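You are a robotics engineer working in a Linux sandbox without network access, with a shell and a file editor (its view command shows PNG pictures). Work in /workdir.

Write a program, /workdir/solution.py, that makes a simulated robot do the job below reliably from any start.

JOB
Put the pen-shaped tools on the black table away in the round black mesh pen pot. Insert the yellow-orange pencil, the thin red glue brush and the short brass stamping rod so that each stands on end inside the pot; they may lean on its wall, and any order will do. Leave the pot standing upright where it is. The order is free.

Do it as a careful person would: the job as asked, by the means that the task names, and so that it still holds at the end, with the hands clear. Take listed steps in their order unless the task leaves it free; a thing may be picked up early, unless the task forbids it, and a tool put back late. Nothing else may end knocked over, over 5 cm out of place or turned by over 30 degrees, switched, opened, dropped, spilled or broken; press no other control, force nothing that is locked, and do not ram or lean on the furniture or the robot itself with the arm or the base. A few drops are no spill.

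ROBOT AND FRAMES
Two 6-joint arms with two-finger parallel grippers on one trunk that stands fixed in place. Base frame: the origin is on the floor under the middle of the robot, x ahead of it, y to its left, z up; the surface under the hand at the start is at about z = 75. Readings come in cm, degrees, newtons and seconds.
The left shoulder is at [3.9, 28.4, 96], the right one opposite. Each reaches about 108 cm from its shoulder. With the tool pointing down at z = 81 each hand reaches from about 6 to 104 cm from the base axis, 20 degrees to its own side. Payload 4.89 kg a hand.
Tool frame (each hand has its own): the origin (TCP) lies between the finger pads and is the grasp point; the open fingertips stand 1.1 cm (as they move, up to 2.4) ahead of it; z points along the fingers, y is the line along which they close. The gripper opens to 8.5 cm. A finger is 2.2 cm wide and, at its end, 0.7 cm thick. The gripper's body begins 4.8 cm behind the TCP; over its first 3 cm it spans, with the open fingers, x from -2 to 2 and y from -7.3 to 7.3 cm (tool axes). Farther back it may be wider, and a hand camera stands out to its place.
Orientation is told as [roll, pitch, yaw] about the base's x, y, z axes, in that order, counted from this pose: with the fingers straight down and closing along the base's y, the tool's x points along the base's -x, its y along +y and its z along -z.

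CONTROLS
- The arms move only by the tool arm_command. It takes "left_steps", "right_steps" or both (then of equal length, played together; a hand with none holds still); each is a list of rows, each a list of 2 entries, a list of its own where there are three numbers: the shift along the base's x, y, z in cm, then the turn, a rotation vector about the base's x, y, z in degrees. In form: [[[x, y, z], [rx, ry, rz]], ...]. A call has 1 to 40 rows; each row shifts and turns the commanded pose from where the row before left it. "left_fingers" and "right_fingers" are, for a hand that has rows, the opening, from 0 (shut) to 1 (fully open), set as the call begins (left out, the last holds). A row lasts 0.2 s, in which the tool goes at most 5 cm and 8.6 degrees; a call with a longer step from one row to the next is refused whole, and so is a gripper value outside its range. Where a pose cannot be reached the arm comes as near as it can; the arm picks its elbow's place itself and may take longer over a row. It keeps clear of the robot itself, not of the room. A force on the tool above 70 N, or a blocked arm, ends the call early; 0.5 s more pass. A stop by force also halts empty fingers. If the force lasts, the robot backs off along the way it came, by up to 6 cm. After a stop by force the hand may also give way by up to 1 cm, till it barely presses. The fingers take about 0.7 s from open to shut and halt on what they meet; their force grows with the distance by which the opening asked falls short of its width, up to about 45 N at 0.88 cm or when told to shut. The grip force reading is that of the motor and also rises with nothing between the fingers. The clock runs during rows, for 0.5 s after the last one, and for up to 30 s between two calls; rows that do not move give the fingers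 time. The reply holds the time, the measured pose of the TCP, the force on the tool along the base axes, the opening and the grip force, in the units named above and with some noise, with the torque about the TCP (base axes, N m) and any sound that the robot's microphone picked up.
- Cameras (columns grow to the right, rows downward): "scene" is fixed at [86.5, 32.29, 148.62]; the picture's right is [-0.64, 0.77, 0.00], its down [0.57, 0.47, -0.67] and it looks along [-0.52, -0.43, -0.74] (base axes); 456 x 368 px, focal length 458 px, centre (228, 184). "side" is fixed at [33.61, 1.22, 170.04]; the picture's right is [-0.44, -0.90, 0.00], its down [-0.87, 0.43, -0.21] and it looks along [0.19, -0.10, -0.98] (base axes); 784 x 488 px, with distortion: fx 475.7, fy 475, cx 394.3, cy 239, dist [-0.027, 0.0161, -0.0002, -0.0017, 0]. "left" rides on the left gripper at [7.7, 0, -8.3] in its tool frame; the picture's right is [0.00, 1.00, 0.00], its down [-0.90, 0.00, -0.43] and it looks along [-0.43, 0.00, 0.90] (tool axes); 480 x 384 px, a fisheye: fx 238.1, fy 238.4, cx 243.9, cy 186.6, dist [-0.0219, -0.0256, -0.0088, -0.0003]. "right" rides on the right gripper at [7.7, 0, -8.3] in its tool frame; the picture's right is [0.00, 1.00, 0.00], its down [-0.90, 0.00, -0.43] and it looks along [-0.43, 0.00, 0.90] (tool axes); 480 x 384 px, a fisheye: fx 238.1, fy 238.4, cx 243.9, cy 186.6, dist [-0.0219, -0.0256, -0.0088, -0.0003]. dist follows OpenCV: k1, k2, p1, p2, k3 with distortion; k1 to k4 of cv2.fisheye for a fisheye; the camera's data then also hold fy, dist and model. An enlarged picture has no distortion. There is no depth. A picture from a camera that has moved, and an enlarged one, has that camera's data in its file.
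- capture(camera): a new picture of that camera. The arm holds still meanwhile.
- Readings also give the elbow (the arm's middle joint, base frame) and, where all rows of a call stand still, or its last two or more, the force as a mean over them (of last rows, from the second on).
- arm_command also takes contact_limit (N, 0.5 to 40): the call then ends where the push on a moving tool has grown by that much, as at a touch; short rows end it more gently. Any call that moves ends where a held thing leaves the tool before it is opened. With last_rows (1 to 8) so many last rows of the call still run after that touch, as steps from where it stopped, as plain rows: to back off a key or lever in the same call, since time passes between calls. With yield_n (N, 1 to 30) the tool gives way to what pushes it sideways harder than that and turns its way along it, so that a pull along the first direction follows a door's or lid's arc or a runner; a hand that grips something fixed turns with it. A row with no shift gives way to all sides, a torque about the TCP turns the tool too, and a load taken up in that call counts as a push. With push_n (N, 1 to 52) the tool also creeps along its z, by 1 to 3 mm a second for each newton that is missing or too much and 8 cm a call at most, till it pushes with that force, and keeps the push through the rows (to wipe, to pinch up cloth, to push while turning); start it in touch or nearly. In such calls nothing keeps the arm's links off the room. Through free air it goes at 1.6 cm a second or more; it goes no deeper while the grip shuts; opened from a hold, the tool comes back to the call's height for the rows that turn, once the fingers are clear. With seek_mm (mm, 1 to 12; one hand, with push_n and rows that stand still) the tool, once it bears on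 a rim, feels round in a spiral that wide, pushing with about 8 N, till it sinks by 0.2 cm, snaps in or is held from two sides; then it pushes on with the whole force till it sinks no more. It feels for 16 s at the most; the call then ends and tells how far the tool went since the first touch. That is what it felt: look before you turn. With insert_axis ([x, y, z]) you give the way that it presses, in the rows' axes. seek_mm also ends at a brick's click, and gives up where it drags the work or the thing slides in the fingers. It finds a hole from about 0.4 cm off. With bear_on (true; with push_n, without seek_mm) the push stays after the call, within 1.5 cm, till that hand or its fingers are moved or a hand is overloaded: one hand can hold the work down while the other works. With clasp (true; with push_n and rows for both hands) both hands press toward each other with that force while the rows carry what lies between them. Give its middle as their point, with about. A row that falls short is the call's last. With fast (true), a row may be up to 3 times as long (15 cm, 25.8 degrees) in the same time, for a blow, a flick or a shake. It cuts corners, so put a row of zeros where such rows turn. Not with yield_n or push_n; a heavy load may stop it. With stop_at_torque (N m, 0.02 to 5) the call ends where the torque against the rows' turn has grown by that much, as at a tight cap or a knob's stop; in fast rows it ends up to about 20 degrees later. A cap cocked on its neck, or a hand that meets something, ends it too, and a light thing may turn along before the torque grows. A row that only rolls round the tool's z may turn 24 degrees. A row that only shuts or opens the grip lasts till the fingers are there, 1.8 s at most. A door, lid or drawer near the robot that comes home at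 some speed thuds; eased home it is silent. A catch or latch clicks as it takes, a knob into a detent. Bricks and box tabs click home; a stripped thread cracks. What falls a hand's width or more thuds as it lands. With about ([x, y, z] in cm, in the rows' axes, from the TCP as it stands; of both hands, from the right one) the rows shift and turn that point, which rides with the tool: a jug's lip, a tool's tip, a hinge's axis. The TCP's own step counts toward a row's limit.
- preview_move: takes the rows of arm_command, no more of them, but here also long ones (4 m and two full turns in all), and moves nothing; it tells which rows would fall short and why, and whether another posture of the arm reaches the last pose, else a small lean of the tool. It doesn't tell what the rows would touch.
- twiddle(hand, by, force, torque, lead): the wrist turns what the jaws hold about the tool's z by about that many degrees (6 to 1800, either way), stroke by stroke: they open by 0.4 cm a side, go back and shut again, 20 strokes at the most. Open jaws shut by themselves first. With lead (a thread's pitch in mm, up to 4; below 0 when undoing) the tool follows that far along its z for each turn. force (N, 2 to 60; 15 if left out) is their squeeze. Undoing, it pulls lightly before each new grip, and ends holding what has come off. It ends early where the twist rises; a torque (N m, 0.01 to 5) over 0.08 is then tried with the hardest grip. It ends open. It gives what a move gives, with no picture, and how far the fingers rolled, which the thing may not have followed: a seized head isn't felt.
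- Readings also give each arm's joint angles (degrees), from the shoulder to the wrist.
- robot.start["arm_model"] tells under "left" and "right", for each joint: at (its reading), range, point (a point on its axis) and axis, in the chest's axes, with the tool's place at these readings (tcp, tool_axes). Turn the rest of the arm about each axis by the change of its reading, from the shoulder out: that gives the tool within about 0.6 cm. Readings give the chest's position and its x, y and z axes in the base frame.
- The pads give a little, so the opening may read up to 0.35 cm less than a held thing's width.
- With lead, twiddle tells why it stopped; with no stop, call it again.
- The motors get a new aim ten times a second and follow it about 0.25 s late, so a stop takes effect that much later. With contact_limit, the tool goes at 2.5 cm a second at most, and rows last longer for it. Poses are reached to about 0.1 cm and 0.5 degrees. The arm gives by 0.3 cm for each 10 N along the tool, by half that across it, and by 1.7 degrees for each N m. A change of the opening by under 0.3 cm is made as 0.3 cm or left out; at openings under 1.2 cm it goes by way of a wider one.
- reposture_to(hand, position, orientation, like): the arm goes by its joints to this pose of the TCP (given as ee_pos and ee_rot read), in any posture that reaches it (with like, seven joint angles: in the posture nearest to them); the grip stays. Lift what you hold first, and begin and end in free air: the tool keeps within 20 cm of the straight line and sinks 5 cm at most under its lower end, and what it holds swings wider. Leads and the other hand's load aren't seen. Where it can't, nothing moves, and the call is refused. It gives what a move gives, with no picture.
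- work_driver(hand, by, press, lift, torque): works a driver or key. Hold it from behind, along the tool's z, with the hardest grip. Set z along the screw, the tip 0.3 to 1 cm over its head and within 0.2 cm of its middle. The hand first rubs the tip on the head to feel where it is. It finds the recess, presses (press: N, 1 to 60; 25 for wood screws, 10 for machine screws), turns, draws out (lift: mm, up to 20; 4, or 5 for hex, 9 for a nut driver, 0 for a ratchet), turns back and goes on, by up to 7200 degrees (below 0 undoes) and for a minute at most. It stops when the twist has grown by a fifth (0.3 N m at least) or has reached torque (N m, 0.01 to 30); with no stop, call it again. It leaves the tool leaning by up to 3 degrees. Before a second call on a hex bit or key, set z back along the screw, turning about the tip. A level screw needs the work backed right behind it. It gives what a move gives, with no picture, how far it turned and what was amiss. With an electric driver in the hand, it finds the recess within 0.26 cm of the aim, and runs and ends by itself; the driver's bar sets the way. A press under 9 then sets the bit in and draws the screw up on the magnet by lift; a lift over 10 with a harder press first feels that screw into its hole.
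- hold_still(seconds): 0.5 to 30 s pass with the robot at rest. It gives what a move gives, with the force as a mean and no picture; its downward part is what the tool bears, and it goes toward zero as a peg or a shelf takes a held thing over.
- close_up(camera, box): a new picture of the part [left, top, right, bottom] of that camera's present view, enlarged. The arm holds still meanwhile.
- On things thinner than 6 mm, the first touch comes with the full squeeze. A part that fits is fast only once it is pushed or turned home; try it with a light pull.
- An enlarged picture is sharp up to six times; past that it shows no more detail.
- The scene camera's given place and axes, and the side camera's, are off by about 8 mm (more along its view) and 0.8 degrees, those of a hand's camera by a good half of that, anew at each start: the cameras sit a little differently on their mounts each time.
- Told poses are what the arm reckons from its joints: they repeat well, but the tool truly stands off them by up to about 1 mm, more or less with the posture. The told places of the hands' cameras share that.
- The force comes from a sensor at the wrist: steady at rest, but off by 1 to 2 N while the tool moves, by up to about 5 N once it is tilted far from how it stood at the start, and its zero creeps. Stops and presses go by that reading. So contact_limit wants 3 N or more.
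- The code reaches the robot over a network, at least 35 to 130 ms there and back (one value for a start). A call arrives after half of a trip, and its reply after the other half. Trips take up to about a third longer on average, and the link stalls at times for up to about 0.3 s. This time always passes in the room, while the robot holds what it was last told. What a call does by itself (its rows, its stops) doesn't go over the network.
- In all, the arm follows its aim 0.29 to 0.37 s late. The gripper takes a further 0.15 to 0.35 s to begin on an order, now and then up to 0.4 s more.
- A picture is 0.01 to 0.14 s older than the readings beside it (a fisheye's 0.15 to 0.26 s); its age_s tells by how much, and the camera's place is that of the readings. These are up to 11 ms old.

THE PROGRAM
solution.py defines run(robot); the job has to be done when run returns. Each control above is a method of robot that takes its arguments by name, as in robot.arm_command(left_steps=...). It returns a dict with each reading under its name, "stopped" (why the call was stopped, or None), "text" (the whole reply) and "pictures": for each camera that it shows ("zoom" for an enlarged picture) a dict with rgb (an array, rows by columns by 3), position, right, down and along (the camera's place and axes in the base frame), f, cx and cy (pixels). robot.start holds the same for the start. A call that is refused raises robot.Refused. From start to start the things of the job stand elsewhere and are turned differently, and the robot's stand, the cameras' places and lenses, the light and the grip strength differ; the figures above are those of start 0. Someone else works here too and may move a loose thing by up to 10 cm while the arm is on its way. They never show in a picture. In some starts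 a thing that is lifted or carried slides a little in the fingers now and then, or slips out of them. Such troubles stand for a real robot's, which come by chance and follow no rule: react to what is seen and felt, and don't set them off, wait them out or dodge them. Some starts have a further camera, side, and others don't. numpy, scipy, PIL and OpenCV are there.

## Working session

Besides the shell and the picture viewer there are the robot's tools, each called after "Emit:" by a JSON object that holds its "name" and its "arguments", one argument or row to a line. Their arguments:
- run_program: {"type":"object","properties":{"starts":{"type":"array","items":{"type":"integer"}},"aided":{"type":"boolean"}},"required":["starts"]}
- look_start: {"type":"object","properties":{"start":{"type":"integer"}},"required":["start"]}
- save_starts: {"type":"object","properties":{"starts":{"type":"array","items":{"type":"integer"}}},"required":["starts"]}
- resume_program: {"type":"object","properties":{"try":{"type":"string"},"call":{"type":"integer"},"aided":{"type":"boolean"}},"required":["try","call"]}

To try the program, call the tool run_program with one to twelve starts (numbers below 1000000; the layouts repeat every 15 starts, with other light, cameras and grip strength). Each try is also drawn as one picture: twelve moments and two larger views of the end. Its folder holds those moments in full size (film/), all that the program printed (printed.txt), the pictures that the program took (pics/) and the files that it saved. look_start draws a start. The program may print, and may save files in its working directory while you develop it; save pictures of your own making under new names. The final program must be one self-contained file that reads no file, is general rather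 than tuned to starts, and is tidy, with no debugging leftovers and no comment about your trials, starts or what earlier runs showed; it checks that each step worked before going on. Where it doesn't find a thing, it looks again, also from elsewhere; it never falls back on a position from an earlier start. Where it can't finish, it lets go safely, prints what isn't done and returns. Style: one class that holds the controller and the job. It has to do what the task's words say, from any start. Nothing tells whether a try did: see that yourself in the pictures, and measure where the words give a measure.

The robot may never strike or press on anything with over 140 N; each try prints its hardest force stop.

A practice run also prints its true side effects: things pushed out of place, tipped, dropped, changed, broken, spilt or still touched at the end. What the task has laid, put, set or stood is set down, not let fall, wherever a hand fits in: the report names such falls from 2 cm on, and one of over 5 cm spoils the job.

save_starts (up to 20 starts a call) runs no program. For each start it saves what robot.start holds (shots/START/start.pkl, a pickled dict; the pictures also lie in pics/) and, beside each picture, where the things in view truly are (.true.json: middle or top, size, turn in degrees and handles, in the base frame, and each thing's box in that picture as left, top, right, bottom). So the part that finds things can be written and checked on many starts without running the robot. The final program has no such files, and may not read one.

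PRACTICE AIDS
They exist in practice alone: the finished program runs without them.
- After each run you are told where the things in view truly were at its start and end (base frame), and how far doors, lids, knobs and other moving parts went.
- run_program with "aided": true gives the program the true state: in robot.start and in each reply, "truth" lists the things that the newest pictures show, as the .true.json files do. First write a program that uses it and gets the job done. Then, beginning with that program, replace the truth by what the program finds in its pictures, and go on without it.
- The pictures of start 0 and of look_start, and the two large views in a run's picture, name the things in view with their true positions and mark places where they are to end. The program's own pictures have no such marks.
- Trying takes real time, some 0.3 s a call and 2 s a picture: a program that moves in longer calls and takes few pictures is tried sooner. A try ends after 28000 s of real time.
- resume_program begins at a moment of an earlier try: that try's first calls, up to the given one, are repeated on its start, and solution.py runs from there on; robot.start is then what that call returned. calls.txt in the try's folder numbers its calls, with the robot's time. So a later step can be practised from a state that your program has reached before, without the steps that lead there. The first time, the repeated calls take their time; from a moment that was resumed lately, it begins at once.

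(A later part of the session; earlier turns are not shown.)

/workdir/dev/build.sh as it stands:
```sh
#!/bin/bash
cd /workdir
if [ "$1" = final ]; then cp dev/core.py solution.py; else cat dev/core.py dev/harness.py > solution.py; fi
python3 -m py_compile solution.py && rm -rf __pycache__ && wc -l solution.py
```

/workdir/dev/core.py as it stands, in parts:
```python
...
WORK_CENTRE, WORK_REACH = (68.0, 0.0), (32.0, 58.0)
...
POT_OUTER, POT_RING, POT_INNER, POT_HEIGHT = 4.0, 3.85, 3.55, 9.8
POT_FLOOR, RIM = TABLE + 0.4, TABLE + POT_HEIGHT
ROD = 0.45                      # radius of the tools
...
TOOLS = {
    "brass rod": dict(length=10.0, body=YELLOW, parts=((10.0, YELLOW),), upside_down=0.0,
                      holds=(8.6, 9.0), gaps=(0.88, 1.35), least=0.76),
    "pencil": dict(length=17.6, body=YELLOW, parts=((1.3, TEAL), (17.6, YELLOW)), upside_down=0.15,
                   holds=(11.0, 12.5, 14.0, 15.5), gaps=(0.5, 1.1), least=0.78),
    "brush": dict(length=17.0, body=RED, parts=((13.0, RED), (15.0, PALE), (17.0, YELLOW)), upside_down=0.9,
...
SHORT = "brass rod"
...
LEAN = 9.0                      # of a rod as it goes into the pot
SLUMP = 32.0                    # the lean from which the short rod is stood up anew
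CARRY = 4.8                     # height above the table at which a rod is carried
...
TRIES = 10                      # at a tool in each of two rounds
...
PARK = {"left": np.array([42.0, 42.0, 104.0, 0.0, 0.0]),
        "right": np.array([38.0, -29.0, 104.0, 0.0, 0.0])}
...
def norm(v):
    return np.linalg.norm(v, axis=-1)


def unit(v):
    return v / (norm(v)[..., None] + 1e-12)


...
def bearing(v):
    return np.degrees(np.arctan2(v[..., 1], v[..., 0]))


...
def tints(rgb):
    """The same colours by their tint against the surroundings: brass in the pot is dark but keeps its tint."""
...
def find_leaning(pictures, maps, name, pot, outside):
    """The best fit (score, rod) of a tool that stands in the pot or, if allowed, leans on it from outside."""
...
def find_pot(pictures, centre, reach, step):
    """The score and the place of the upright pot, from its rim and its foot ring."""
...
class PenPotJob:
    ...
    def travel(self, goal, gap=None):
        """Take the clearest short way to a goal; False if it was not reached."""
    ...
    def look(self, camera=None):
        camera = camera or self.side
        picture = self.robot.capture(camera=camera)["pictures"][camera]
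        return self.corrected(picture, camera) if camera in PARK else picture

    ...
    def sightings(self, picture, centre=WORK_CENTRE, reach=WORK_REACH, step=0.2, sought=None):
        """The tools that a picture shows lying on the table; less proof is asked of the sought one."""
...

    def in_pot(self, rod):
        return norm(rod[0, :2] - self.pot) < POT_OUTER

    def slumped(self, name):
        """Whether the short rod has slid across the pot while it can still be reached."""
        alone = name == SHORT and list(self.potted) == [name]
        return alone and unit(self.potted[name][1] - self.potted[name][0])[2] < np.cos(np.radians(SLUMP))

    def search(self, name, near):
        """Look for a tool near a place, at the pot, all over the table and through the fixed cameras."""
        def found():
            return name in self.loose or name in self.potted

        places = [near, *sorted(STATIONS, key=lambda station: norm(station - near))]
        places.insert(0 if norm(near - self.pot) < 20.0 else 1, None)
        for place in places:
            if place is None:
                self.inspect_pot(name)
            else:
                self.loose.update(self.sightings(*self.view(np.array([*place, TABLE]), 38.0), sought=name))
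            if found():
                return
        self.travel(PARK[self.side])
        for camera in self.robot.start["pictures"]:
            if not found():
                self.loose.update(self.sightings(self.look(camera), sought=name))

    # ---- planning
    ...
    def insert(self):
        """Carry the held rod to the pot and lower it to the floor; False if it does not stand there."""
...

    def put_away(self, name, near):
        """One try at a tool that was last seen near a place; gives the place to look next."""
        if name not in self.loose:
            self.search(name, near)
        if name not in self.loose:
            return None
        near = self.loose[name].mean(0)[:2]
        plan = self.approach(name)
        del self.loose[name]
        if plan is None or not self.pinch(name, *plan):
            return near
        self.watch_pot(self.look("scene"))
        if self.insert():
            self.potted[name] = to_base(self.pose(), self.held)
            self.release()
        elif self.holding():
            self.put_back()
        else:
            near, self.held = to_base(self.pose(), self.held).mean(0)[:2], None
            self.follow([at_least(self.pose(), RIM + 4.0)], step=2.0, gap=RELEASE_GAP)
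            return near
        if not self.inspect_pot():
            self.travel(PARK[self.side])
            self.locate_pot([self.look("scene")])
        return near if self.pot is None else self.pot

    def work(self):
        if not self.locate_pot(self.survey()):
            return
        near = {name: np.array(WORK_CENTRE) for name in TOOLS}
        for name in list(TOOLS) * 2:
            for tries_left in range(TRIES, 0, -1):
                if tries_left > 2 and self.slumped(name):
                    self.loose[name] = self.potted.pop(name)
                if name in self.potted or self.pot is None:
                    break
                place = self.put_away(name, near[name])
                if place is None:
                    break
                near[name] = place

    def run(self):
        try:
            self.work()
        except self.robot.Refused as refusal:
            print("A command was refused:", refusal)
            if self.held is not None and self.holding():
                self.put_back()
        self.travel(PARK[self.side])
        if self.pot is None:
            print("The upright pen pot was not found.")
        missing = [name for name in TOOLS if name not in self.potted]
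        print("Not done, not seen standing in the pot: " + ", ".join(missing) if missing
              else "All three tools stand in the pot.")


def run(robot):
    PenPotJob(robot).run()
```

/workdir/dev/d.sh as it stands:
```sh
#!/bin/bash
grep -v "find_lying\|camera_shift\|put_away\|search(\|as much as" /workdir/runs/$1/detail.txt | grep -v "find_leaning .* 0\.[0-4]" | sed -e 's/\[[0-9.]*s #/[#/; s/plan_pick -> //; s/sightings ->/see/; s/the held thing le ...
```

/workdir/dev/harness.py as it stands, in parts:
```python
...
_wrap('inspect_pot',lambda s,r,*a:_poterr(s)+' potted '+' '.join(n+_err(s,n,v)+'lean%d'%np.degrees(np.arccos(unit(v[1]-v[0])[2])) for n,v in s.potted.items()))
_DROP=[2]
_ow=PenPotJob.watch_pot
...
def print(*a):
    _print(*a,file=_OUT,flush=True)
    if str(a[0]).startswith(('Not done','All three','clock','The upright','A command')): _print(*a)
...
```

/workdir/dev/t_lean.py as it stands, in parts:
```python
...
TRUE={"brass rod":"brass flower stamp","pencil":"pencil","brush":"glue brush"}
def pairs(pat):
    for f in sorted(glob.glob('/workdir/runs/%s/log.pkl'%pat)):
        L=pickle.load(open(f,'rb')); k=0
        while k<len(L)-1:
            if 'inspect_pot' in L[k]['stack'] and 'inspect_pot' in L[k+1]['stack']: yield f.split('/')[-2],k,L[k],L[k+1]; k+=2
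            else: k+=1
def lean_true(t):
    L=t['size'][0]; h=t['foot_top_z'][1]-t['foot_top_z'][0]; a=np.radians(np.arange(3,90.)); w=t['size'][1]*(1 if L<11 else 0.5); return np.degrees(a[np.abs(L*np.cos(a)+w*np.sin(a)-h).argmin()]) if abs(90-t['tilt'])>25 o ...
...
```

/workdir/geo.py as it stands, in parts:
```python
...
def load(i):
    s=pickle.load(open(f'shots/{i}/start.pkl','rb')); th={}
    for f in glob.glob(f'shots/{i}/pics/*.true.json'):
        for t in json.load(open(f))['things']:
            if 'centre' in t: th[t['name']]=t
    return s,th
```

Emit:
{"name": "run_program", "arguments": {
  "starts": [13,14,8,9],
  "aided": true
}}

```text
start 13: the program ran to its end; ended at 219 s after 110 calls; force stops 0; side effects: flower stamp leans, it doesn't stand upright; picture: runs/009_start13/film.png
truly, at the start (base frame, cm): brass flower stamp middle [70.5, 19.1, 75.5], turned -109.0 degrees; pen pot top [65.3, -2.4, 75.4], turned -151.0 degrees; glue brush middle [48.4, 3.6, 75.5], turned 58.0 degrees; pencil middle [88.0, -35.4, 75.4], turned -26.0 degrees; pen pot middle [65.3, -2.4, 79.9], turned -151.0 degrees; tape backing scrap middle [88.8, 4.9, 75.0], its own corners [[87.2, 5.0, 75.0], [87.3, 4.2, 75.0], [90.2, 4.7, 75.0], [90.0, 5.4, 75.0]], 100% lying open
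truly, at the end (base frame, cm): brass flower stamp middle [65.0, -2.4, 79.5], turned 146.0 degrees; pen pot top [65.2, -2.3, 75.4], turned -151.0 degrees; glue brush middle [66.7, -2.4, 82.4], turned 18.0 degrees; pencil middle [66.8, -1.0, 82.9], turned -170.0 degrees
All three tools stand in the pot.
clock ['[65.0, -2.4, 79.5] LEAN 41', '[66.8, -1.0, 82.9] LEAN 32', '[66.7, -2.4, 82.4] LEAN 31'] 218.6 pictures 38

start 14: the program ran to its end; ended at 153 s after 73 calls; force stops 0; side effects: none; picture: runs/009_start14/film.png
truly, at the start (base frame, cm): brass flower stamp middle [87.1, 14.7, 75.5], turned 97.0 degrees; pen pot top [68.2, 4.8, 75.4], turned 39.0 degrees; glue brush middle [76.0, -5.0, 75.5], turned -11.0 degrees; pencil middle [76.6, -22.2, 75.4], turned 37.0 degrees; pen pot middle [68.2, 4.8, 79.9], turned 39.0 degrees; metal bowl middle [97.0, -21.8, 77.1], turned -90.0 degrees; leather card holder middle [95.6, 26.7, 75.1], turned -69.0 degrees; tape backing scrap middle [93.8, 4.9, 75.0], its own corners [[92.2, 5.0, 75.0], [92.3, 4.2, 75.0], [95.2, 4.7, 75.0], [95.0, 5.4, 75.0]], 100% lying open
truly, at the end (base frame, cm): brass flower stamp middle [69.8, 3.8, 80.4], turned 16.0 degrees; pen pot top [68.2, 4.8, 75.4], turned 39.0 degrees; glue brush middle [67.2, 6.0, 82.5], turned 105.0 degrees; pencil middle [68.0, 6.4, 82.6], turned 105.0 degrees
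All three tools stand in the pot.
clock ['[69.8, 3.8, 80.4] LEAN 11', '[68.0, 6.4, 82.6] LEAN 34', '[67.2, 6.0, 82.5] LEAN 33'] 153.1 pictures 24

start 8: the program ran to its end; ended at 200 s after 97 calls; force stops 0; side effects: none; picture: runs/009_start8/film.png
truly, at the start (base frame, cm): brass flower stamp middle [51.2, 21.7, 75.5], turned -109.0 degrees; pen pot top [70.2, -1.7, 75.4], turned -134.0 degrees; glue brush middle [69.4, -43.8, 75.5], turned -102.0 degrees; pencil middle [74.2, -29.2, 75.4], turned 179.0 degrees; pen pot middle [70.2, -1.7, 79.9], turned -134.0 degrees; metal bowl middle [92.0, -31.8, 77.1], turned -90.0 degrees; leather card holder middle [90.6, 16.8, 75.1], turned -69.0 degrees; tape backing scrap middle [88.8, -5.1, 75.0], its own corners [[87.2, -4.9, 75.0], [87.3, -5.8, 75.0], [90.2, -5.3, 75.0], [90.0, -4.6, 75.0]], 100% lying open; clear ruler middle [90.0, 26.2, 75.2], turned 151.0 degrees; mallet middle [88.1, -14.6, 75.7], turned -177.0 degrees; tape backing scrap middle [98.6, -24.8, 75.0], its own corners [[97.7, -23.8, 75.0], [98.8, -26.0, 75.0], [99.3, -25.8, 75.0], [98.3, -23.7, 75.0]], 100% lying open
truly, at the end (base frame, cm): brass flower stamp middle [69.8, -1.5, 79.5], turned 34.0 degrees; pen pot top [69.7, -1.5, 75.4], turned -131.0 degrees; glue brush middle [71.3, -2.3, 82.6], turned 9.0 degrees; pencil middle [71.4, -0.6, 82.9], turned -176.0 degrees
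All three tools stand in the pot.
clock ['[69.8, -1.5, 79.5] LEAN 40', '[71.4, -0.6, 82.9] LEAN 33', '[71.3, -2.3, 82.6] LEAN 34'] 199.7 pictures 33

start 9: the program ran to its end; ended at 152 s after 73 calls; force stops 0; side effects: none; picture: runs/009_start9/film.png
truly, at the start (base frame, cm): brass flower stamp middle [52.9, 36.3, 75.5], turned 80.0 degrees; pen pot top [58.2, -11.2, 75.4], turned 131.0 degrees; glue brush middle [78.5, -37.2, 75.5], turned 70.0 degrees; pencil middle [66.2, -3.1, 75.4], turned 89.0 degrees; pen pot middle [58.2, -11.2, 79.9], turned 131.0 degrees
truly, at the end (base frame, cm): brass flower stamp middle [58.1, -11.1, 79.5], turned -39.0 degrees; pen pot top [58.1, -11.1, 75.4], turned 131.0 degrees; glue brush middle [58.9, -12.4, 82.5], turned -31.0 degrees; pencil middle [59.8, -10.9, 82.7], turned -24.0 degrees; pen pot middle [58.1, -11.1, 79.9], turned 131.0 degrees
All three tools stand in the pot.
clock ['[58.1, -11.1, 79.5] LEAN 40', '[59.8, -10.9, 82.7] LEAN 33', '[58.9, -12.4, 82.5] LEAN 34'] 151.7 pictures 24
```

```bash
cd /workdir; for s in 13 8 9; do echo == $s; dev/d.sh 009_start$s . 210 | grep -v "plan_carry" | awk '/FORCED/{f=1} f' | head -42; done
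```

```text
== 13
FORCED DROP
  65.4 watch_pot ->  pot [0.2,-0.2] err [1.0,-1.7] gap 0.00 off(tool) [-0.1,-0.0,0.1] z [86.7, 96.8] vs [86.9,96.7] [#13]
  67.6 insert() -> False yaw -37 gap 0.00 foot [0.9,-0.7,11.6] [#13]
        find_pot 0.86 [0.0,-0.3]
        find_leaning brass rod 0.96 [[67.9,-4.5,75.4],[62.5,-0.9,83.0]] true [65.0, -2.4, 79.5] LEAN 41
  73.6 inspect_pot(brass rod) -> True pot [0.0,-0.3] potted brass rod[0.2,-0.3,-0.3]lean40 [#15]
  73.6  pencil right [85.7,-34.4,77.6,154.5,-22.0] gap 3 hold 10.6 clear 3.5 ins 0.4 [#15]
  84.5 see  pencil[-0.3,0.0,0.0] [#16]
  84.5  pencil right [85.4,-34.3,77.6,154.4,-22.0] gap 3 hold 10.6 clear 3.5 ins 0.4 [#16]
  88.8 see  pencil[-0.3,0.1,0.0] [#17]
  88.8  pencil right [85.4,-34.2,77.6,154.4,-22.0] gap 3 hold 10.6 clear 3.5 ins 0.4 [#17]
  95.0 pinch ->  True gap 0.84 F 29 dz 0.01 [#17]
        find_pot 1.03 [66.3,-4.2]?
  95.0 watch_pot ->  pot [65.2,-2.6]? err [1.0,-1.7] gap 0.84 off(tool) [0.3,-0.0,0.3] z [75.0, 75.7] vs [75.5,75.5] [#18]
        find_pot 0.98 [1.1,-1.9]
 102.1 watch_pot ->  pot [0.0,-0.3] err [1.0,-1.7] gap 0.84 off(tool) [0.2,0.1,0.3] z [86.5, 104.0] vs [87.0,104.3] [#19]
 112.5 insert() -> True yaw 18 gap 0.84 foot [0.9,1.1,0.5] [#19]
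        find_pot 0.68 [0.1,-0.3]
 122.8 see  brush[-0.0,-0.4,-0.0] [#21]
 122.8 see  brush[-0.0,-0.4,-0.0] [#21]
        find_leaning pencil 0.96 [[62.0,-1.7,75.4],[71.5,-1.0,90.2]] true [66.9, -1.2, 83.0] LEAN 32
 122.8 inspect_pot() -> True pot [0.1,-0.3] potted pencil[-0.1,-0.2,-0.2]lean32 brass rod[0.3,-0.4,-0.3]lean40 [#21]
 122.8  brush right [50.3,6.5,77.6,60.1,-22.0] gap 3 hold 11.6 clear 3.7 ins 0.2 [#21]
 126.9 see  brush[-0.1,-0.3,-0.0] [#22]
 126.9  brush right [50.3,6.6,77.6,58.1,-22.0] gap 3 hold 11.6 clear 3.7 ins 0.2 [#22]
 132.0 see  brush[-0.0,-0.1,-0.0] [#23]
 132.0  brush right [50.4,6.7,77.6,58.3,-22.0] gap 3 hold 11.6 clear 3.7 ins 0.2 [#23]
 138.7 pinch ->  True gap 0.81 F 29 dz 0.03 [#23]
        find_pot 0.98 [1.0,-2.0]
 138.7 watch_pot ->  pot [0.1,-0.3] err [1.0,-1.7] gap 0.81 off(tool) [-0.1,0.1,-0.0] z [75.0, 76.0] vs [75.5,75.5] [#24]
 140.3 send ->  STOP rows 30 {} | stopped in row 5 (right hand): DROP gap 0.00 at [56.2,6.0,81.7,58.3,-22.0] [#24]
 140.3 insert() -> False yaw 58 gap 0.00 foot [-15.6,-1.9,4.2] [#24]
        find_pot 0.64 [0.1,-0.3]
 146.2 see  brush[-0.1,-0.5,-0.0] [#26]
 146.2 see  brush[-0.0,-0.4,-0.0] [#26]
        find_leaning pencil 0.96 [[62.0,-1.7,75.4],[71.5,-1.0,90.2]] true [66.9, -1.2, 83.0] LEAN 32
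 146.2 inspect_pot(brush) -> True pot [0.1,-0.3] potted pencil[-0.2,-0.2,-0.2]lean32 brass rod[0.3,-0.3,-0.3]lean40 [#26]
 146.2  brush right [51.9,6.6,77.6,59.0,-22.0] gap 3 hold 11.6 clear 3.7 ins 0.2 [#26]
 149.8 see  brush[-0.0,-0.2,-0.0] [#27]
 149.8  brush right [52.1,6.8,77.6,57.3,-22.0] gap 3 hold 11.6 clear 3.7 ins 0.2 [#27]
 154.9 see  brush[0.0,-0.1,-0.0] [#28]
 154.9  brush right [52.1,6.9,77.6,57.3,-22.0] gap 3 hold 11.6 clear 3.7 ins 0.2 [#28]
== 8
== 9
FORCED DROP
  47.5 watch_pot ->  pot [0.1,-0.1] err [-0.6,-1.6] gap 0.00 off(tool) [-0.1,0.1,-0.0] z [86.9, 96.9] vs [86.9,96.8] [#9]
  49.6 insert() -> False yaw -46 gap 0.00 foot [0.8,-0.7,11.6] [#9]
        find_pot 0.69 [-0.3,-0.2]
  55.5 see  pencil[-0.4,-0.3,0.0] [#11]
  55.5 see  pencil[-0.1,-0.3,0.0] [#11]
        find_leaning brass rod 0.97 [[60.2,-13.3,75.4],[55.3,-9.1,83.1]] true [58.1, -11.1, 79.5] LEAN 40
  55.5 inspect_pot(brass rod) -> True pot [-0.3,-0.2] potted brass rod[-0.3,-0.1,-0.3]lean39 [#11]
  55.5  pencil right [65.8,0.6,77.6,89.0,-22.0] gap 3 hold 12.1 clear 3.7 ins 0.4 [#11]
  65.3 see  pencil[0.0,-0.3,0.0] [#12]
  65.3  pencil right [66.3,0.6,77.6,89.3,-22.0] gap 3 hold 12.1 clear 3.7 ins 0.4 [#12]
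  70.0 see  pencil[-0.0,-0.3,0.0] [#13]
  70.0  pencil right [66.2,0.7,77.6,89.2,-22.0] gap 3 hold 12.1 clear 3.7 ins 0.4 [#13]
  76.5 pinch ->  True gap 0.84 F 22 dz 0.01 [#13]
        find_pot 0.38 [-0.5,-1.8]
  76.5 watch_pot ->  pot [-0.3,-0.2] err [-0.6,-1.6] gap 0.84 off(tool) [-0.3,0.0,0.0] z [75.0, 75.7] vs [75.6,75.5] [#14]
        find_pot 0.68 [-0.6,-1.6]
  83.7 watch_pot ->  pot [-0.3,-0.2] err [-0.6,-1.6] gap 0.84 off(tool) [-0.3,0.1,0.1] z [87.2, 104.7] vs [87.0,104.4] [#15]
  95.0 insert() -> True yaw -15 gap 0.84 foot [0.9,1.4,-0.2] [#15]
        find_pot 0.73 [0.0,-0.2]
        find_leaning pencil 0.97 [[56.1,-9.3,75.4],[63.7,-12.9,90.8]] true [59.9, -10.9, 82.7] LEAN 33
 104.8 inspect_pot() -> True pot [0.0,-0.2] potted pencil[0.0,-0.2,0.4]lean28 brass rod[-0.1,-0.1,-0.3]lean39 [#17]
 104.8  brush right [79.7,-34.0,77.6,69.0,-22.0] gap 3 hold 11.6 clear 3.7 ins 0.4 [#17]
 109.5 see  brush[-0.1,-0.0,-0.0] [#18]
 109.5  brush right [79.8,-33.6,77.6,69.9,-22.0] gap 3 hold 11.6 clear 3.7 ins 0.4 [#18]
 113.8 see  brush[-0.1,0.0,-0.0] [#19]
 113.8  brush right [79.7,-33.6,77.6,69.9,-22.0] gap 3 hold 11.6 clear 3.7 ins 0.4 [#19]
 119.9 pinch ->  True gap 0.81 F 22 dz 0.02 [#19]
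        find_pot 0.74 [-0.6,-1.6]
 119.9 watch_pot ->  pot [0.0,-0.2] err [-0.6,-1.6] gap 0.81 off(tool) [0.0,-0.1,0.0] z [75.0, 76.0] vs [75.6,75.5] [#20]
        find_pot 0.60 [-0.7,-1.6]
 126.5 watch_pot ->  pot [0.0,-0.2] err [-0.6,-1.6] gap 0.81 off(tool) [-0.1,0.0,0.1] z [86.9, 103.8] vs [87.0,103.8] [#21]
 137.4 insert() -> True yaw -45 gap 0.81 foot [-0.7,-1.5,0.1] [#21]
        find_pot 0.66 [-0.0,-0.1]
        find_leaning pencil 0.98 [[56.0,-9.3,75.4],[63.8,-12.9,90.8]] true [59.8, -10.9, 82.7] LEAN 33
        find_leaning brush 0.90 [[55.0,-10.2,75.4],[62.7,-14.7,89.9]] true [58.9, -12.4, 82.5] LEAN 34
 148.6 inspect_pot() -> True pot [-0.0,-0.1] potted pencil[0.1,-0.2,0.4]lean28 brush[-0.1,-0.1,0.2]lean31 brass rod[-0.1,-0.0,-0.3]lean39 [#23]
All three tools stand in the pot.
clock ['[58.1, -11.1, 79.5] LEAN 40', '[59.8, -10.9, 82.7] LEAN 33', '[58.9, -12.4, 82.5] LEAN 34'] 151.7 pictures 24
```

```bash
cd /workdir; dev/d.sh 009_start8 . 210 | grep -v "plan_carry\|find_pot" | head -70
```

```text
  16.3 see  brass rod[-0.3,0.3,-0.0] [#3]
  16.3 see  pencil[0.6,-0.2,0.0] brush[0.2,0.0,-0.0] brass rod[0.9,0.3,-0.0] [#3]
  16.3 survey ->  front 42.8 right -54.8 shift {left:[-0.5,0.8,-0.2],right:[-0.2,0.2,1.1]} [#3]
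  21.6 inspect_pot() -> True pot [0.2,0.1] potted  [#5]
  21.6 watch_pot ->  pot [0.2,0.1] err [-2.0,0.7] [#5]
  21.6 locate_pot((pic,pic,pic,pic)) -> True  [#5]
  21.6  brass rod left [50.7,18.0,77.6,-109.5,-36.0] gap 3 hold 8.1 clear 2.7 ins 0.9 [#5]
  31.0 see  brass rod[-0.1,0.1,-0.0] [#6]
  31.0  brass rod left [49.7,17.8,77.6,-109.6,-36.0] gap 3 hold 8.1 clear 2.7 ins 0.9 [#6]
  35.1 see  brass rod[-0.1,0.2,-0.0] [#7]
  35.1  brass rod left [47.4,27.7,77.6,61.3,-36.0] gap 3 hold 8.1 clear 2.7 ins 0.9 [#7]
  42.1 see  brass rod[-0.1,0.0,-0.0] [#8]
  42.1  brass rod left [47.3,27.4,77.6,61.4,-36.0] gap 3 hold 8.1 clear 2.7 ins 0.9 [#8]
  46.3 see  brass rod[-0.1,0.1,-0.0] [#9]
  46.3  brass rod left [47.3,27.6,77.6,61.6,-36.0] gap 3 hold 8.1 clear 2.7 ins 0.9 [#9]
  52.1 pinch ->  True gap 1.01 F 26 dz 0.03 [#9]
  52.1 watch_pot ->  pot [0.2,0.1] err [-2.0,0.7] gap 1.01 off(tool) [0.1,-0.1,0.1] z [75.0, 76.0] vs [75.4,75.5] [#10]
  55.2 send ->  STOP rows 28 {} | stopped in row 11 (left hand): DROP gap 0.00 at [62.0,18.0,86.6,31.0,-9.8] [#10]
  55.2 insert() -> False yaw 31 gap 0.00 foot [-14.8,15.7,5.3] [#10]
  59.4 see  brass rod[-0.1,0.3,-0.0] [#11]
  59.4  brass rod left [63.9,24.4,77.6,37.6,-36.0] gap 3 hold 8.1 clear 2.7 ins 0.9 [#11]
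  62.8 see  brass rod[-0.2,0.0,-0.0] [#12]
  62.8  brass rod left [63.9,24.1,77.6,37.4,-36.0] gap 3 hold 8.1 clear 2.7 ins 0.9 [#12]
  66.7 see  brass rod[-0.1,0.0,-0.0] [#13]
  66.7  brass rod left [63.9,24.1,77.6,37.2,-36.0] gap 3 hold 8.1 clear 2.7 ins 0.9 [#13]
  72.5 pinch ->  True gap 0.95 F 26 dz 0.02 [#13]
  72.5 watch_pot ->  pot [0.2,0.1] err [-2.0,0.7] gap 0.95 off(tool) [-0.0,-0.1,0.0] z [75.0, 76.0] vs [75.6,75.5] [#14]
  78.1 send ->  STOP rows 24 {} | stopped in row 24 (left hand): DROP gap 0.00 at [70.9,-1.8,96.4,-34.2,45.1] [#14]
  78.1 insert() -> False yaw -34 gap 0.00 foot [0.9,-0.6,11.5] [#14]
        find_leaning brass rod 0.98 [[71.5,-0.3,75.4],[67.5,-2.7,84.2]] true [69.8, -1.5, 79.5] LEAN 39
  84.2 inspect_pot(brass rod) -> True pot [-0.0,0.2] potted brass rod[-0.3,-0.0,0.3]lean28 [#16]
  84.2  pencil right [78.8,-29.5,77.6,-1.2,-22.0] gap 3 hold 12.1 clear 3.7 ins 0.5 [#16]
  93.1 see  pencil[0.5,0.0,0.0] brush[0.1,0.3,-0.0] [#17]
  93.1  pencil right [78.7,-29.3,77.6,-1.2,-22.0] gap 3 hold 12.1 clear 3.7 ins 0.5 [#17]
  97.5 see  pencil[0.5,0.1,0.0] [#18]
  97.5  pencil right [78.7,-29.2,77.6,-1.2,-22.0] gap 3 hold 12.1 clear 3.7 ins 0.5 [#18]
 103.6 pinch ->  True gap 0.85 F 26 dz 0.03 [#18]
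 103.6 watch_pot ->  pot [-0.0,0.2] err [-2.0,0.7] gap 0.85 off(tool) [0.5,-0.1,0.3] z [75.0, 75.7] vs [75.4,75.5] [#19]
 108.9 watch_pot ->  pot [-0.0,0.2] err [-2.0,0.7] gap 0.85 off(tool) [0.4,-0.1,0.3] z [86.3, 103.8] vs [86.9,104.3] [#20]
 119.1 insert() -> True yaw 32 gap 0.85 foot [-0.3,1.7,0.6] [#20]
        find_leaning pencil 0.96 [[66.9,-0.1,75.4],[76.2,-1.3,90.3]] true [71.5, -0.9, 82.9] LEAN 32
 128.4 inspect_pot() -> True pot [0.2,0.1] potted pencil[0.1,0.2,-0.1]lean32 brass rod[-0.0,-0.1,0.3]lean28 [#22]
 128.4  brush right [70.3,-39.8,77.6,77.4,-22.0] gap 3 hold 11.6 clear 3.7 ins 0.3 [#22]
 133.1 see  brush[0.0,0.3,-0.0] [#23]
 133.1  brush right [70.2,-39.7,77.6,77.5,-22.0] gap 3 hold 11.6 clear 3.7 ins 0.3 [#23]
 137.6 see  brush[-0.0,0.2,-0.0] [#24]
 137.6  brush right [70.2,-39.8,77.6,77.6,-22.0] gap 3 hold 11.6 clear 3.7 ins 0.3 [#24]
 143.6 pinch ->  True gap 0.56 F 24 dz 0.03 [#24]
 143.6 watch_pot ->  pot [0.2,0.1] err [-2.0,0.7] gap 0.56 off(tool) [0.2,0.0,0.1] z [75.0, 76.0] vs [75.5,75.5] [#25]
 147.0 send ->  STOP rows 24 {} | stopped in row 14 (right hand): DROP gap 0.00 at [70.0,-21.9,93.0,30.1,29.0] [#25]
 147.0 insert() -> False yaw 30 gap 0.00 foot [-5.2,-23.5,6.7] [#25]
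 150.6 see  brush[0.4,0.1,-0.0] [#26]
 150.6  brush right [67.5,-28.4,77.6,-136.9,-22.0] gap 3 hold 11.6 clear 3.7 ins 0.3 [#26]
 157.2 see  brush[-0.0,-0.1,-0.0] [#27]
 157.2  brush right [67.1,-28.7,77.6,-137.3,-22.0] gap 3 hold 11.6 clear 3.7 ins 0.3 [#27]
 161.7 see  brush[-0.0,-0.2,-0.0] [#28]
 161.7  brush right [67.1,-28.8,77.6,-137.1,-22.0] gap 3 hold 11.6 clear 3.7 ins 0.3 [#28]
 167.6 pinch ->  True gap 0.79 F 26 dz 0.05 [#28]
 167.6 watch_pot ->  pot [0.2,0.1] err [-2.0,0.7] gap 0.79 off(tool) [0.2,-0.1,0.1] z [74.8, 76.2] vs [75.5,75.5] [#29]
 175.0 watch_pot ->  pot [0.2,0.1] err [-2.0,0.7] gap 0.76 off(tool) [0.2,-0.1,0.1] z [86.6, 103.6] vs [86.9,103.7] [#30]
 185.7 insert() -> True yaw 3 gap 0.76 foot [0.7,-1.6,0.2] [#30]
        find_leaning pencil 0.94 [[66.7,-0.7,75.4],[76.2,-0.2,90.2]] true [71.4, -0.6, 82.9] LEAN 33
        find_leaning brush 0.85 [[67.2,-2.7,75.4],[75.5,-1.6,90.2]] true [71.3, -2.3, 82.6] LEAN 34
 195.5 inspect_pot() -> True pot [0.2,0.1] potted pencil[0.0,0.1,-0.1]lean32 brush[0.0,0.2,0.2]lean29 brass rod[-0.1,-0.1,0.3]lean28 [#32]
All three tools stand in the pot.
clock ['[69.8, -1.5, 79.5] LEAN 40', '[71.4, -0.6, 82.9] LEAN 33', '[71.3, -2.3, 82.6] LEAN 34'] 199.7 pictures 33
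```

```bash
cd /workdir; cat dev/t_lean.py; cat dev/t_show.py; python3 dev/t_show.py 009_start8:15 009_start8:16 009_start13:14 009_start13:15
```

```text
import sys,pickle,glob,time; sys.path.insert(0,'/workdir/dev')
import core; from core import *
TRUE={"brass rod":"brass flower stamp","pencil":"pencil","brush":"glue brush"}
def pairs(pat):
    for f in sorted(glob.glob('/workdir/runs/%s/log.pkl'%pat)):
        L=pickle.load(open(f,'rb')); k=0
        while k<len(L)-1:
            if 'inspect_pot' in L[k]['stack'] and 'inspect_pot' in L[k+1]['stack']: yield f.split('/')[-2],k,L[k],L[k+1]; k+=2
            else: k+=1
def lean_true(t):
    L=t['size'][0]; h=t['foot_top_z'][1]-t['foot_top_z'][0]; a=np.radians(np.arange(3,90.)); w=t['size'][1]*(1 if L<11 else 0.5); return np.degrees(a[np.abs(L*np.cos(a)+w*np.sin(a)-h).argmin()]) if abs(90-t['tilt'])>25 or t['tilt']>90 or L>11 else 90-t['tilt']
if __name__=='__main__':
  for run,k,a,b in pairs(sys.argv[1]):
    T={**a['truth'],**b['truth']}; pics=[a['pic'],b['pic']]
    if 'pen pot' not in T: continue
    sc,pot=find_pot(pics,a['pot'],14.0,0.1)
    maps=[tints(p['rgb']) for p in pics]; done=[]; o=''
    for n in LONG_FIRST:
        free=[m*(1-covered(p,done))[...,None] for p,m in zip(pics,maps)]
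        s,rod=find_leaning(pics,free,n,pot,True); t=T.get(TRUE[n]); inpot=t and t['centre'][2]>77
        if inpot: done.append(rod) if s>0.6 else 0; o+=' %s %.2f e%.1f l%2d/%2d'%(n[:5],s,norm(rod.mean(0)-t['centre']),np.degrees(np.arccos(unit(rod[1]-rod[0])[2])),lean_true(t))
        else: o+=' %-23s'%(('[%.2f %s]'%(s,'in' if norm(rod[0,:2]-pot)<4 else 'out')) if s>0.5 else '-')
    print(run,'%2d'%k,'pot %.2f %.1f'%(sc,norm(pot-T['pen pot']['centre'][:2])),o)
import sys,pickle,cv2,numpy as np
sys.path.insert(0,'/workdir/dev'); from core import *
rows=[[],[]]
for a in sys.argv[1:]:
    run,k=a.split(':'); L=pickle.load(open('/workdir/runs/%s/log.pkl'%run,'rb'))
    for e in L[int(k):int(k)+2]:
        p=e['pic']; c=project(p,np.r_[e['pot'],80.0])[0].astype(int)
        def show(m): return np.clip(m@np.array([[0,255,255],[0,0,255],[255,160,0],[110,110,110]]),0,255).astype(np.uint8)
        for row,im in zip(rows,(p['rgb'][:,:,::-1].copy(),show(tints(p['rgb'])))):
            row.append(cv2.resize(cv2.copyMakeBorder(im,100,100,100,100,0)[c[1]+20:c[1]+180,c[0]+20:c[0]+180],(256,256)))
n=6
while len(rows[0])%n: [r.append(np.zeros_like(r[0])) for r in rows]
cv2.imwrite('/workdir/v/a.png',np.vstack([np.hstack(r[i:i+n]) for i in range(0,len(rows[0]),n) for r in rows]))
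```

View /workdir/v/a.png

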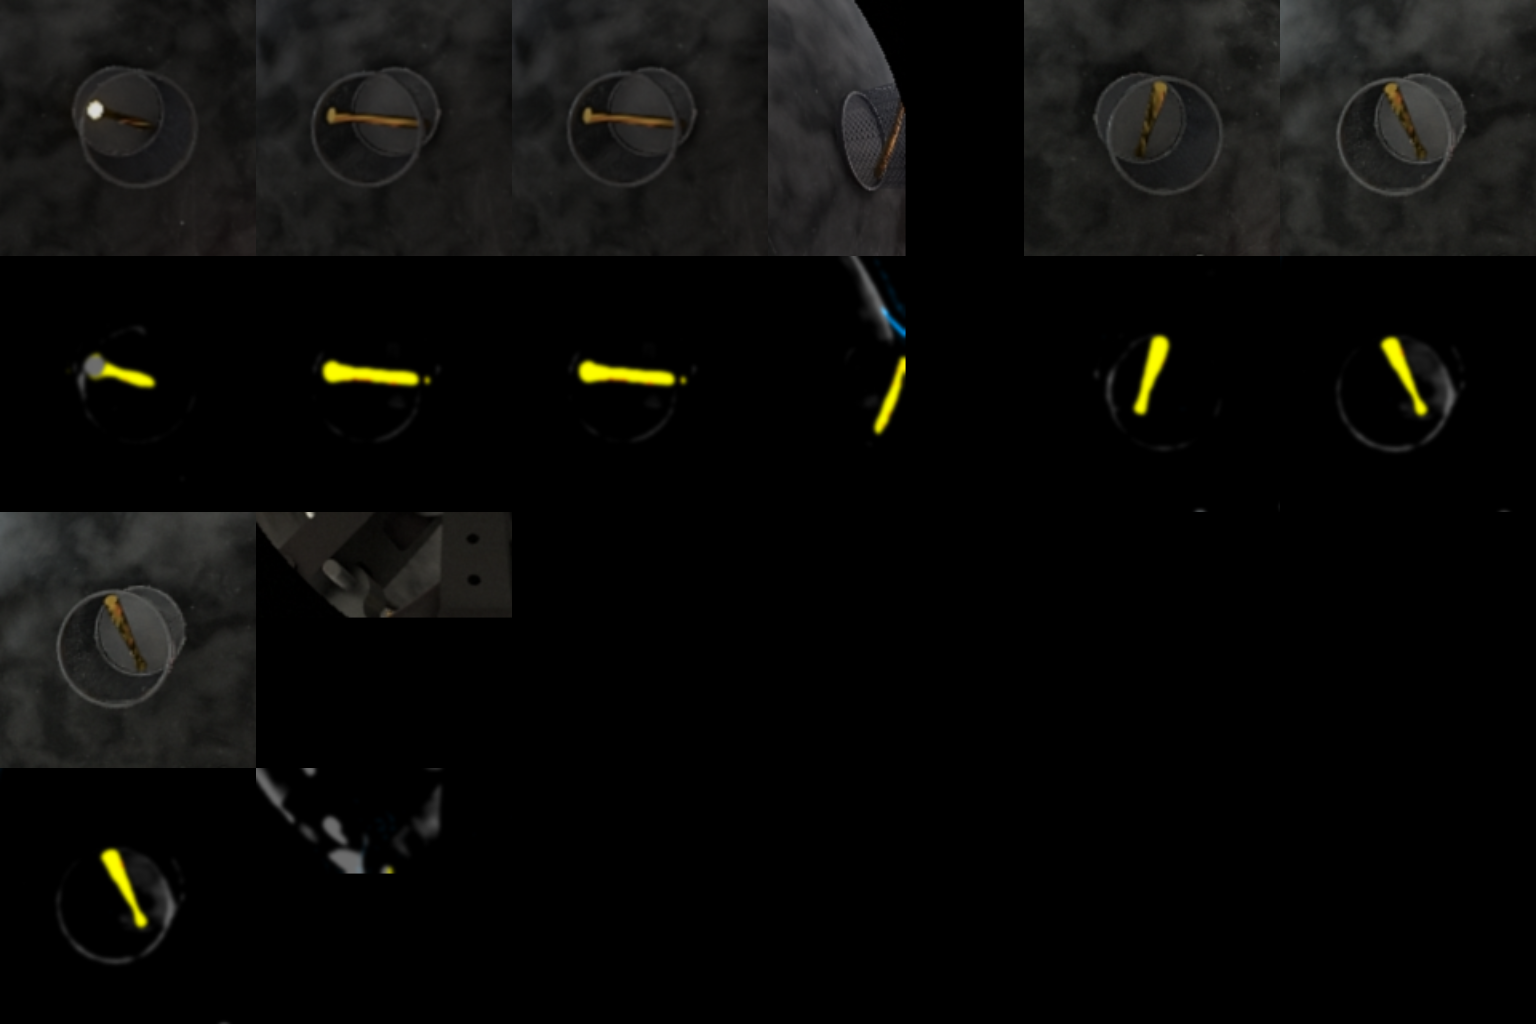

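```bash
cd /workdir; cat > dev/t_stamp.py <<'E'
import sys; sys.path.insert(0,'/workdir/dev')
from t_lean import *
for run,k,a,b in pairs(sys.argv[1]):
    T={**a['truth'],**b['truth']}; pics=[a['pic'],b['pic']]
    t=T.get(TRUE[SHORT])
    if 'pen pot' not in T or not t or t['centre'][2]<77 or any(T.get(TRUE[n],{'centre':[0,0,0]})['centre'][2]>77 for n in ('pencil','brush')): continue
    sc,pot=find_pot(pics,a['pot'],14.0,0.1)
    maps=[tints(p['rgb']) for p in pics]
    s,rod=find_leaning(pics,maps,SHORT,pot,False)
    print(run,k,'pot %.1f'%norm(pot-T['pen pot']['centre'][:2]),'%.2f'%s,'e',np.round(rod.mean(0)-t['centre'],1),'lean %2d/%2d'%(np.degrees(np.arccos(unit(rod[1]-rod[0])[2])),lean_true(t)),'r foot %.1f top %.1f'%tuple(norm(rod[:,:2]-pot)),'dir %d'%bearing(rod[1]-rod[0]),t.get('turn'))
E
python3 dev/t_stamp.py '00[4-9]*'; python3 - <<'E'
import pickle
L=pickle.load(open('/workdir/runs/009_start8/log.pkl','rb')); print(L[16]['truth']['brass flower stamp'])
E
```

```text
006_start1 18 pot 0.2 0.94 e [-0.1 -0.1 -0.2] lean 19/13 r foot 0.3 top 3.1 dir 18 None
006_start1 21 pot 0.1 0.95 e [-0.1 -0.1 -0.2] lean 19/13 r foot 0.4 top 3.0 dir 20 None
007_start0 9 pot 0.1 0.98 e [-0.1  0.1 -0.1] lean 20/22 r foot 0.5 top 3.0 dir 39 None
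007_start2 13 pot 0.1 0.97 e [ 0.1 -0.2 -0.2] lean 22/15 r foot 0.6 top 3.2 dir -23 None
007_start3 13 pot 0.1 0.99 e [ 0.2 -0.2 -0.1] lean 15/16 r foot 0.7 top 3.3 dir -36 None
007_start4 9 pot 0.5 0.98 e [-0.1 -0.5 -0.1] lean 20/22 r foot 0.3 top 3.2 dir -37 None
007_start5 9 pot 0.1 0.99 e [ 0.2 -0.1 -0.1] lean 20/21 r foot 0.3 top 3.1 dir -29 None
007_start6 9 pot 0.1 0.94 e [ 0.  -0.2 -0.2] lean 14/11 r foot 1.5 top 3.5 dir -129 None
007_start6 24 pot 0.1 0.87 e [ 0.1  0.  -0.1] lean 15/11 r foot 1.3 top 3.1 dir -149 None
007_start6 26 pot 0.2 0.89 e [ 0.1  0.  -0.1] lean 17/11 r foot 1.3 top 3.2 dir -153 None
007_start6 30 pot 0.2 0.90 e [ 0.2  0.2 -0.1] lean 17/11 r foot 1.3 top 3.0 dir -154 None
007_start6 39 pot 0.2 0.89 e [ 0.1  0.1 -0.1] lean 17/11 r foot 1.3 top 3.1 dir -154 None
007_start6 43 pot 0.2 0.91 e [ 0.2  0.1 -0.1] lean 17/11 r foot 1.2 top 3.1 dir -151 None
007_start7 9 pot 0.2 0.99 e [ 0.2 -0.3 -0.1] lean 19/22 r foot 0.3 top 3.0 dir -25 None
008_start10 9 pot 0.2 0.98 e [ 0.   0.2 -0. ] lean  7/ 7 r foot 2.0 top 3.3 dir -11 None
008_start11 13 pot 0.0 0.96 e [-0.  -0.1 -0.2] lean 37/ 5 r foot 3.1 top 3.1 dir -148 None
008_start11 17 pot 0.1 0.97 e [-0.  -0.  -0.2] lean 37/ 5 r foot 3.1 top 3.1 dir -147 None
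008_start8 9 pot 0.2 0.98 e [-0.2  0.  -0.1] lean 10/ 9 r foot 1.5 top 3.3 dir -38 None
008_start9 9 pot 0.2 0.98 e [ 0.  -0.2 -0.1] lean 10/11 r foot 1.6 top 3.4 dir -42 None
009_start13 14 pot 0.3 0.96 e [ 0.2 -0.3 -0.3] lean 40/41 r foot 3.3 top 3.2 dir 146 None
009_start14 10 pot 0.2 0.93 e [-0.1 -0.4 -0. ] lean  2/ 0 r foot 1.9 top 1.9 dir -119 None
009_start8 15 pot 0.2 0.98 e [-0.3 -0.   0.3] lean 28/39 r foot 2.1 top 2.6 dir -148 None
009_start9 10 pot 0.3 0.97 e [-0.3 -0.1 -0.3] lean 39/40 r foot 3.1 top 3.3 dir 139 None
{'name': 'brass flower stamp', 'centre': [69.8, -1.5, 79.5], 'size': [10.0, 1.0, 1.0], 'yaw': 34.0, 'tilt': 91, 'foot_top_z': [75.3, 83.7]}
```

```bash
cd /workdir; python3 - <<'E'
s=open('dev/core.py').read()
def rep(a,b,n=1):
    global s
    assert s.count(a)==n,(a,s.count(a))
    s=s.replace(a,b)
rep('''    def slumped(self, name):
        """Whether the short rod has slid across the pot while it can still be reached."""
        alone = name == SHORT and list(self.potted) == [name]
        return alone and unit(self.potted[name][1] - self.potted[name][0])[2] < np.cos(np.radians(SLUMP))
''','''    def check_stand(self):
        """Count the short rod as loose if it has slid from wall to wall while it is alone in the pot."""
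        foot, top = self.potted[SHORT]
        if len(self.potted) == 1 and unit(top - foot)[2] < np.cos(np.radians(SLUMP)):
            way = unit((top - foot)[:2])
            middle = foot[:2] + (self.pot - foot[:2]) @ way * way
            half = np.sqrt(max((POT_INNER - ROD) ** 2 - norm(middle - self.pot) ** 2, 4.0))
            rise = np.sqrt(TOOLS[SHORT]["length"] ** 2 - 4 * half ** 2)
            self.loose[SHORT] = np.c_[middle + np.outer([-half, half], way), [POT_FLOOR, POT_FLOOR + rise]]
            del self.potted[SHORT]
''')
rep('''                if tries_left > 2 and self.slumped(name):
                    self.loose[name] = self.potted.pop(name)
                if name in self.potted or self.pot is None:
                    break
                place = self.put_away(name, near[name])
                if place is None:
                    break
                near[name] = place
''','''                if self.pot is None:
                    return
                if name == SHORT and name in self.potted and tries_left > 2:
                    self.check_stand()
                if name in self.potted:
                    break
                if name in self.loose:
                    near[name] = self.put_away(name)
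                if name not in self.loose and name not in self.potted and not self.search(name, near[name]):
                    break
''')
rep('''SLUMP = 32.0 ''','''SLUMP = 25.0 ''')
rep('''    def put_away(self, name, near):
        """One try at a tool that was last seen near a place; gives the place to look next."""
        if name not in self.loose:
            self.search(name, near)
        if name not in self.loose:
            return None
''','''    def put_away(self, name):
        """One try at a loose tool; gives the place at which to look for it if it is not in the pot then."""
''')
rep('''        def found():
            return name in self.loose or name in self.potted

        places = [near''','''        places = [near''')
rep('''            if found():
                return
        self.travel(PARK[self.side])
        for camera in self.robot.start["pictures"]:
            if not found():
                self.loose.update(self.sightings(self.look(camera), sought=name))
''','''            if self.knows(name):
                return True
        self.travel(PARK[self.side])
        for camera in self.robot.start["pictures"]:
            if not self.knows(name):
                self.loose.update(self.sightings(self.look(camera), sought=name))
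        return self.knows(name)
''')
rep('''    def in_pot(self, rod):''','''    def knows(self, name):
        return name in self.loose or name in self.potted

    def in_pot(self, rod):''')
rep('''                if name not in self.loose and name not in self.potted and not self.search(name, near[name]):
                    break
''','''                if self.pot is None or not (self.knows(name) or self.search(name, near[name])):
                    break
''')
rep('''        return near if self.pot is None else self.pot
''','''        return self.pot
''')
open('dev/core.py','w').write(s)
E
grep -n "def put_away" -A 60 dev/core.py
```

```text
830:    def put_away(self, name):
831-        """One try at a loose tool; gives the place at which to look for it if it is not in the pot then."""
832-        near = self.loose[name].mean(0)[:2]
833-        plan = self.approach(name)
834-        del self.loose[name]
835-        if plan is None or not self.pinch(name, *plan):
836-            return near
837-        self.watch_pot(self.look("scene"))
838-        if self.insert():
839-            self.potted[name] = to_base(self.pose(), self.held)
840-            self.release()
841-        elif self.holding():
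842-            self.put_back()
843-        else:
844-            near, self.held = to_base(self.pose(), self.held).mean(0)[:2], None
845-            self.follow([at_least(self.pose(), RIM + 4.0)], step=2.0, gap=RELEASE_GAP)
846-            return near
847-        if not self.inspect_pot():
848-            self.travel(PARK[self.side])
849-            self.locate_pot([self.look("scene")])
850-        return self.pot
851-
852-    def work(self):
853-        if not self.locate_pot(self.survey()):
854-            return
855-        near = {name: np.array(WORK_CENTRE) for name in TOOLS}
856-        for name in list(TOOLS) * 2:
857-            for tries_left in range(TRIES, 0, -1):
858-                if self.pot is None:
859-                    return
860-                if name == SHORT and name in self.potted and tries_left > 2:
861-                    self.check_stand()
862-                if name in self.potted:
863-                    break
864-                if name in self.loose:
865-                    near[name] = self.put_away(name)
866-                if self.pot is None or not (self.knows(name) or self.search(name, near[name])):
867-                    break
868-
869-    def run(self):
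870-        try:
871-            self.work()
872-        except self.robot.Refused as refusal:
873-            print("A command was refused:", refusal)
874-            if self.held is not None and self.holding():
875-                self.put_back()
876-        self.travel(PARK[self.side])
877-        if self.pot is None:
878-            print("The upright pen pot was not found.")
879-        missing = [name for name in TOOLS if name not in self.potted]
880-        print("Not done, not seen standing in the pot: " + ", ".join(missing) if missing
881-              else "All three tools stand in the pot.")
882-
883-
884-def run(robot):
885-    PenPotJob(robot).run()
```

```bash
cd /workdir; python3 - <<'E'
s=open('dev/core.py').read()
i=s.index('        near = {name: np.array(WORK_CENTRE) for name in TOOLS}'); j=s.index('    def run(self):')
s=s[:i]+'''        for name in list(TOOLS) * 2:
            near = np.array(WORK_CENTRE)
            for tries_left in range(TRIES, 0, -1):
                if self.pot is None or not (self.knows(name) or self.search(name, near)):
                    break
                if name == SHORT and name in self.potted and tries_left > 2:
                    self.check_stand()
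                if name in self.potted:
                    break
                near = self.put_away(name)

'''+s[j:]
open('dev/core.py','w').write(s)
E
sed -i 's/^_DROP=\[2\]/_DROP=[1]/' dev/harness.py; dev/build.sh
```

```text
969 solution.py
```

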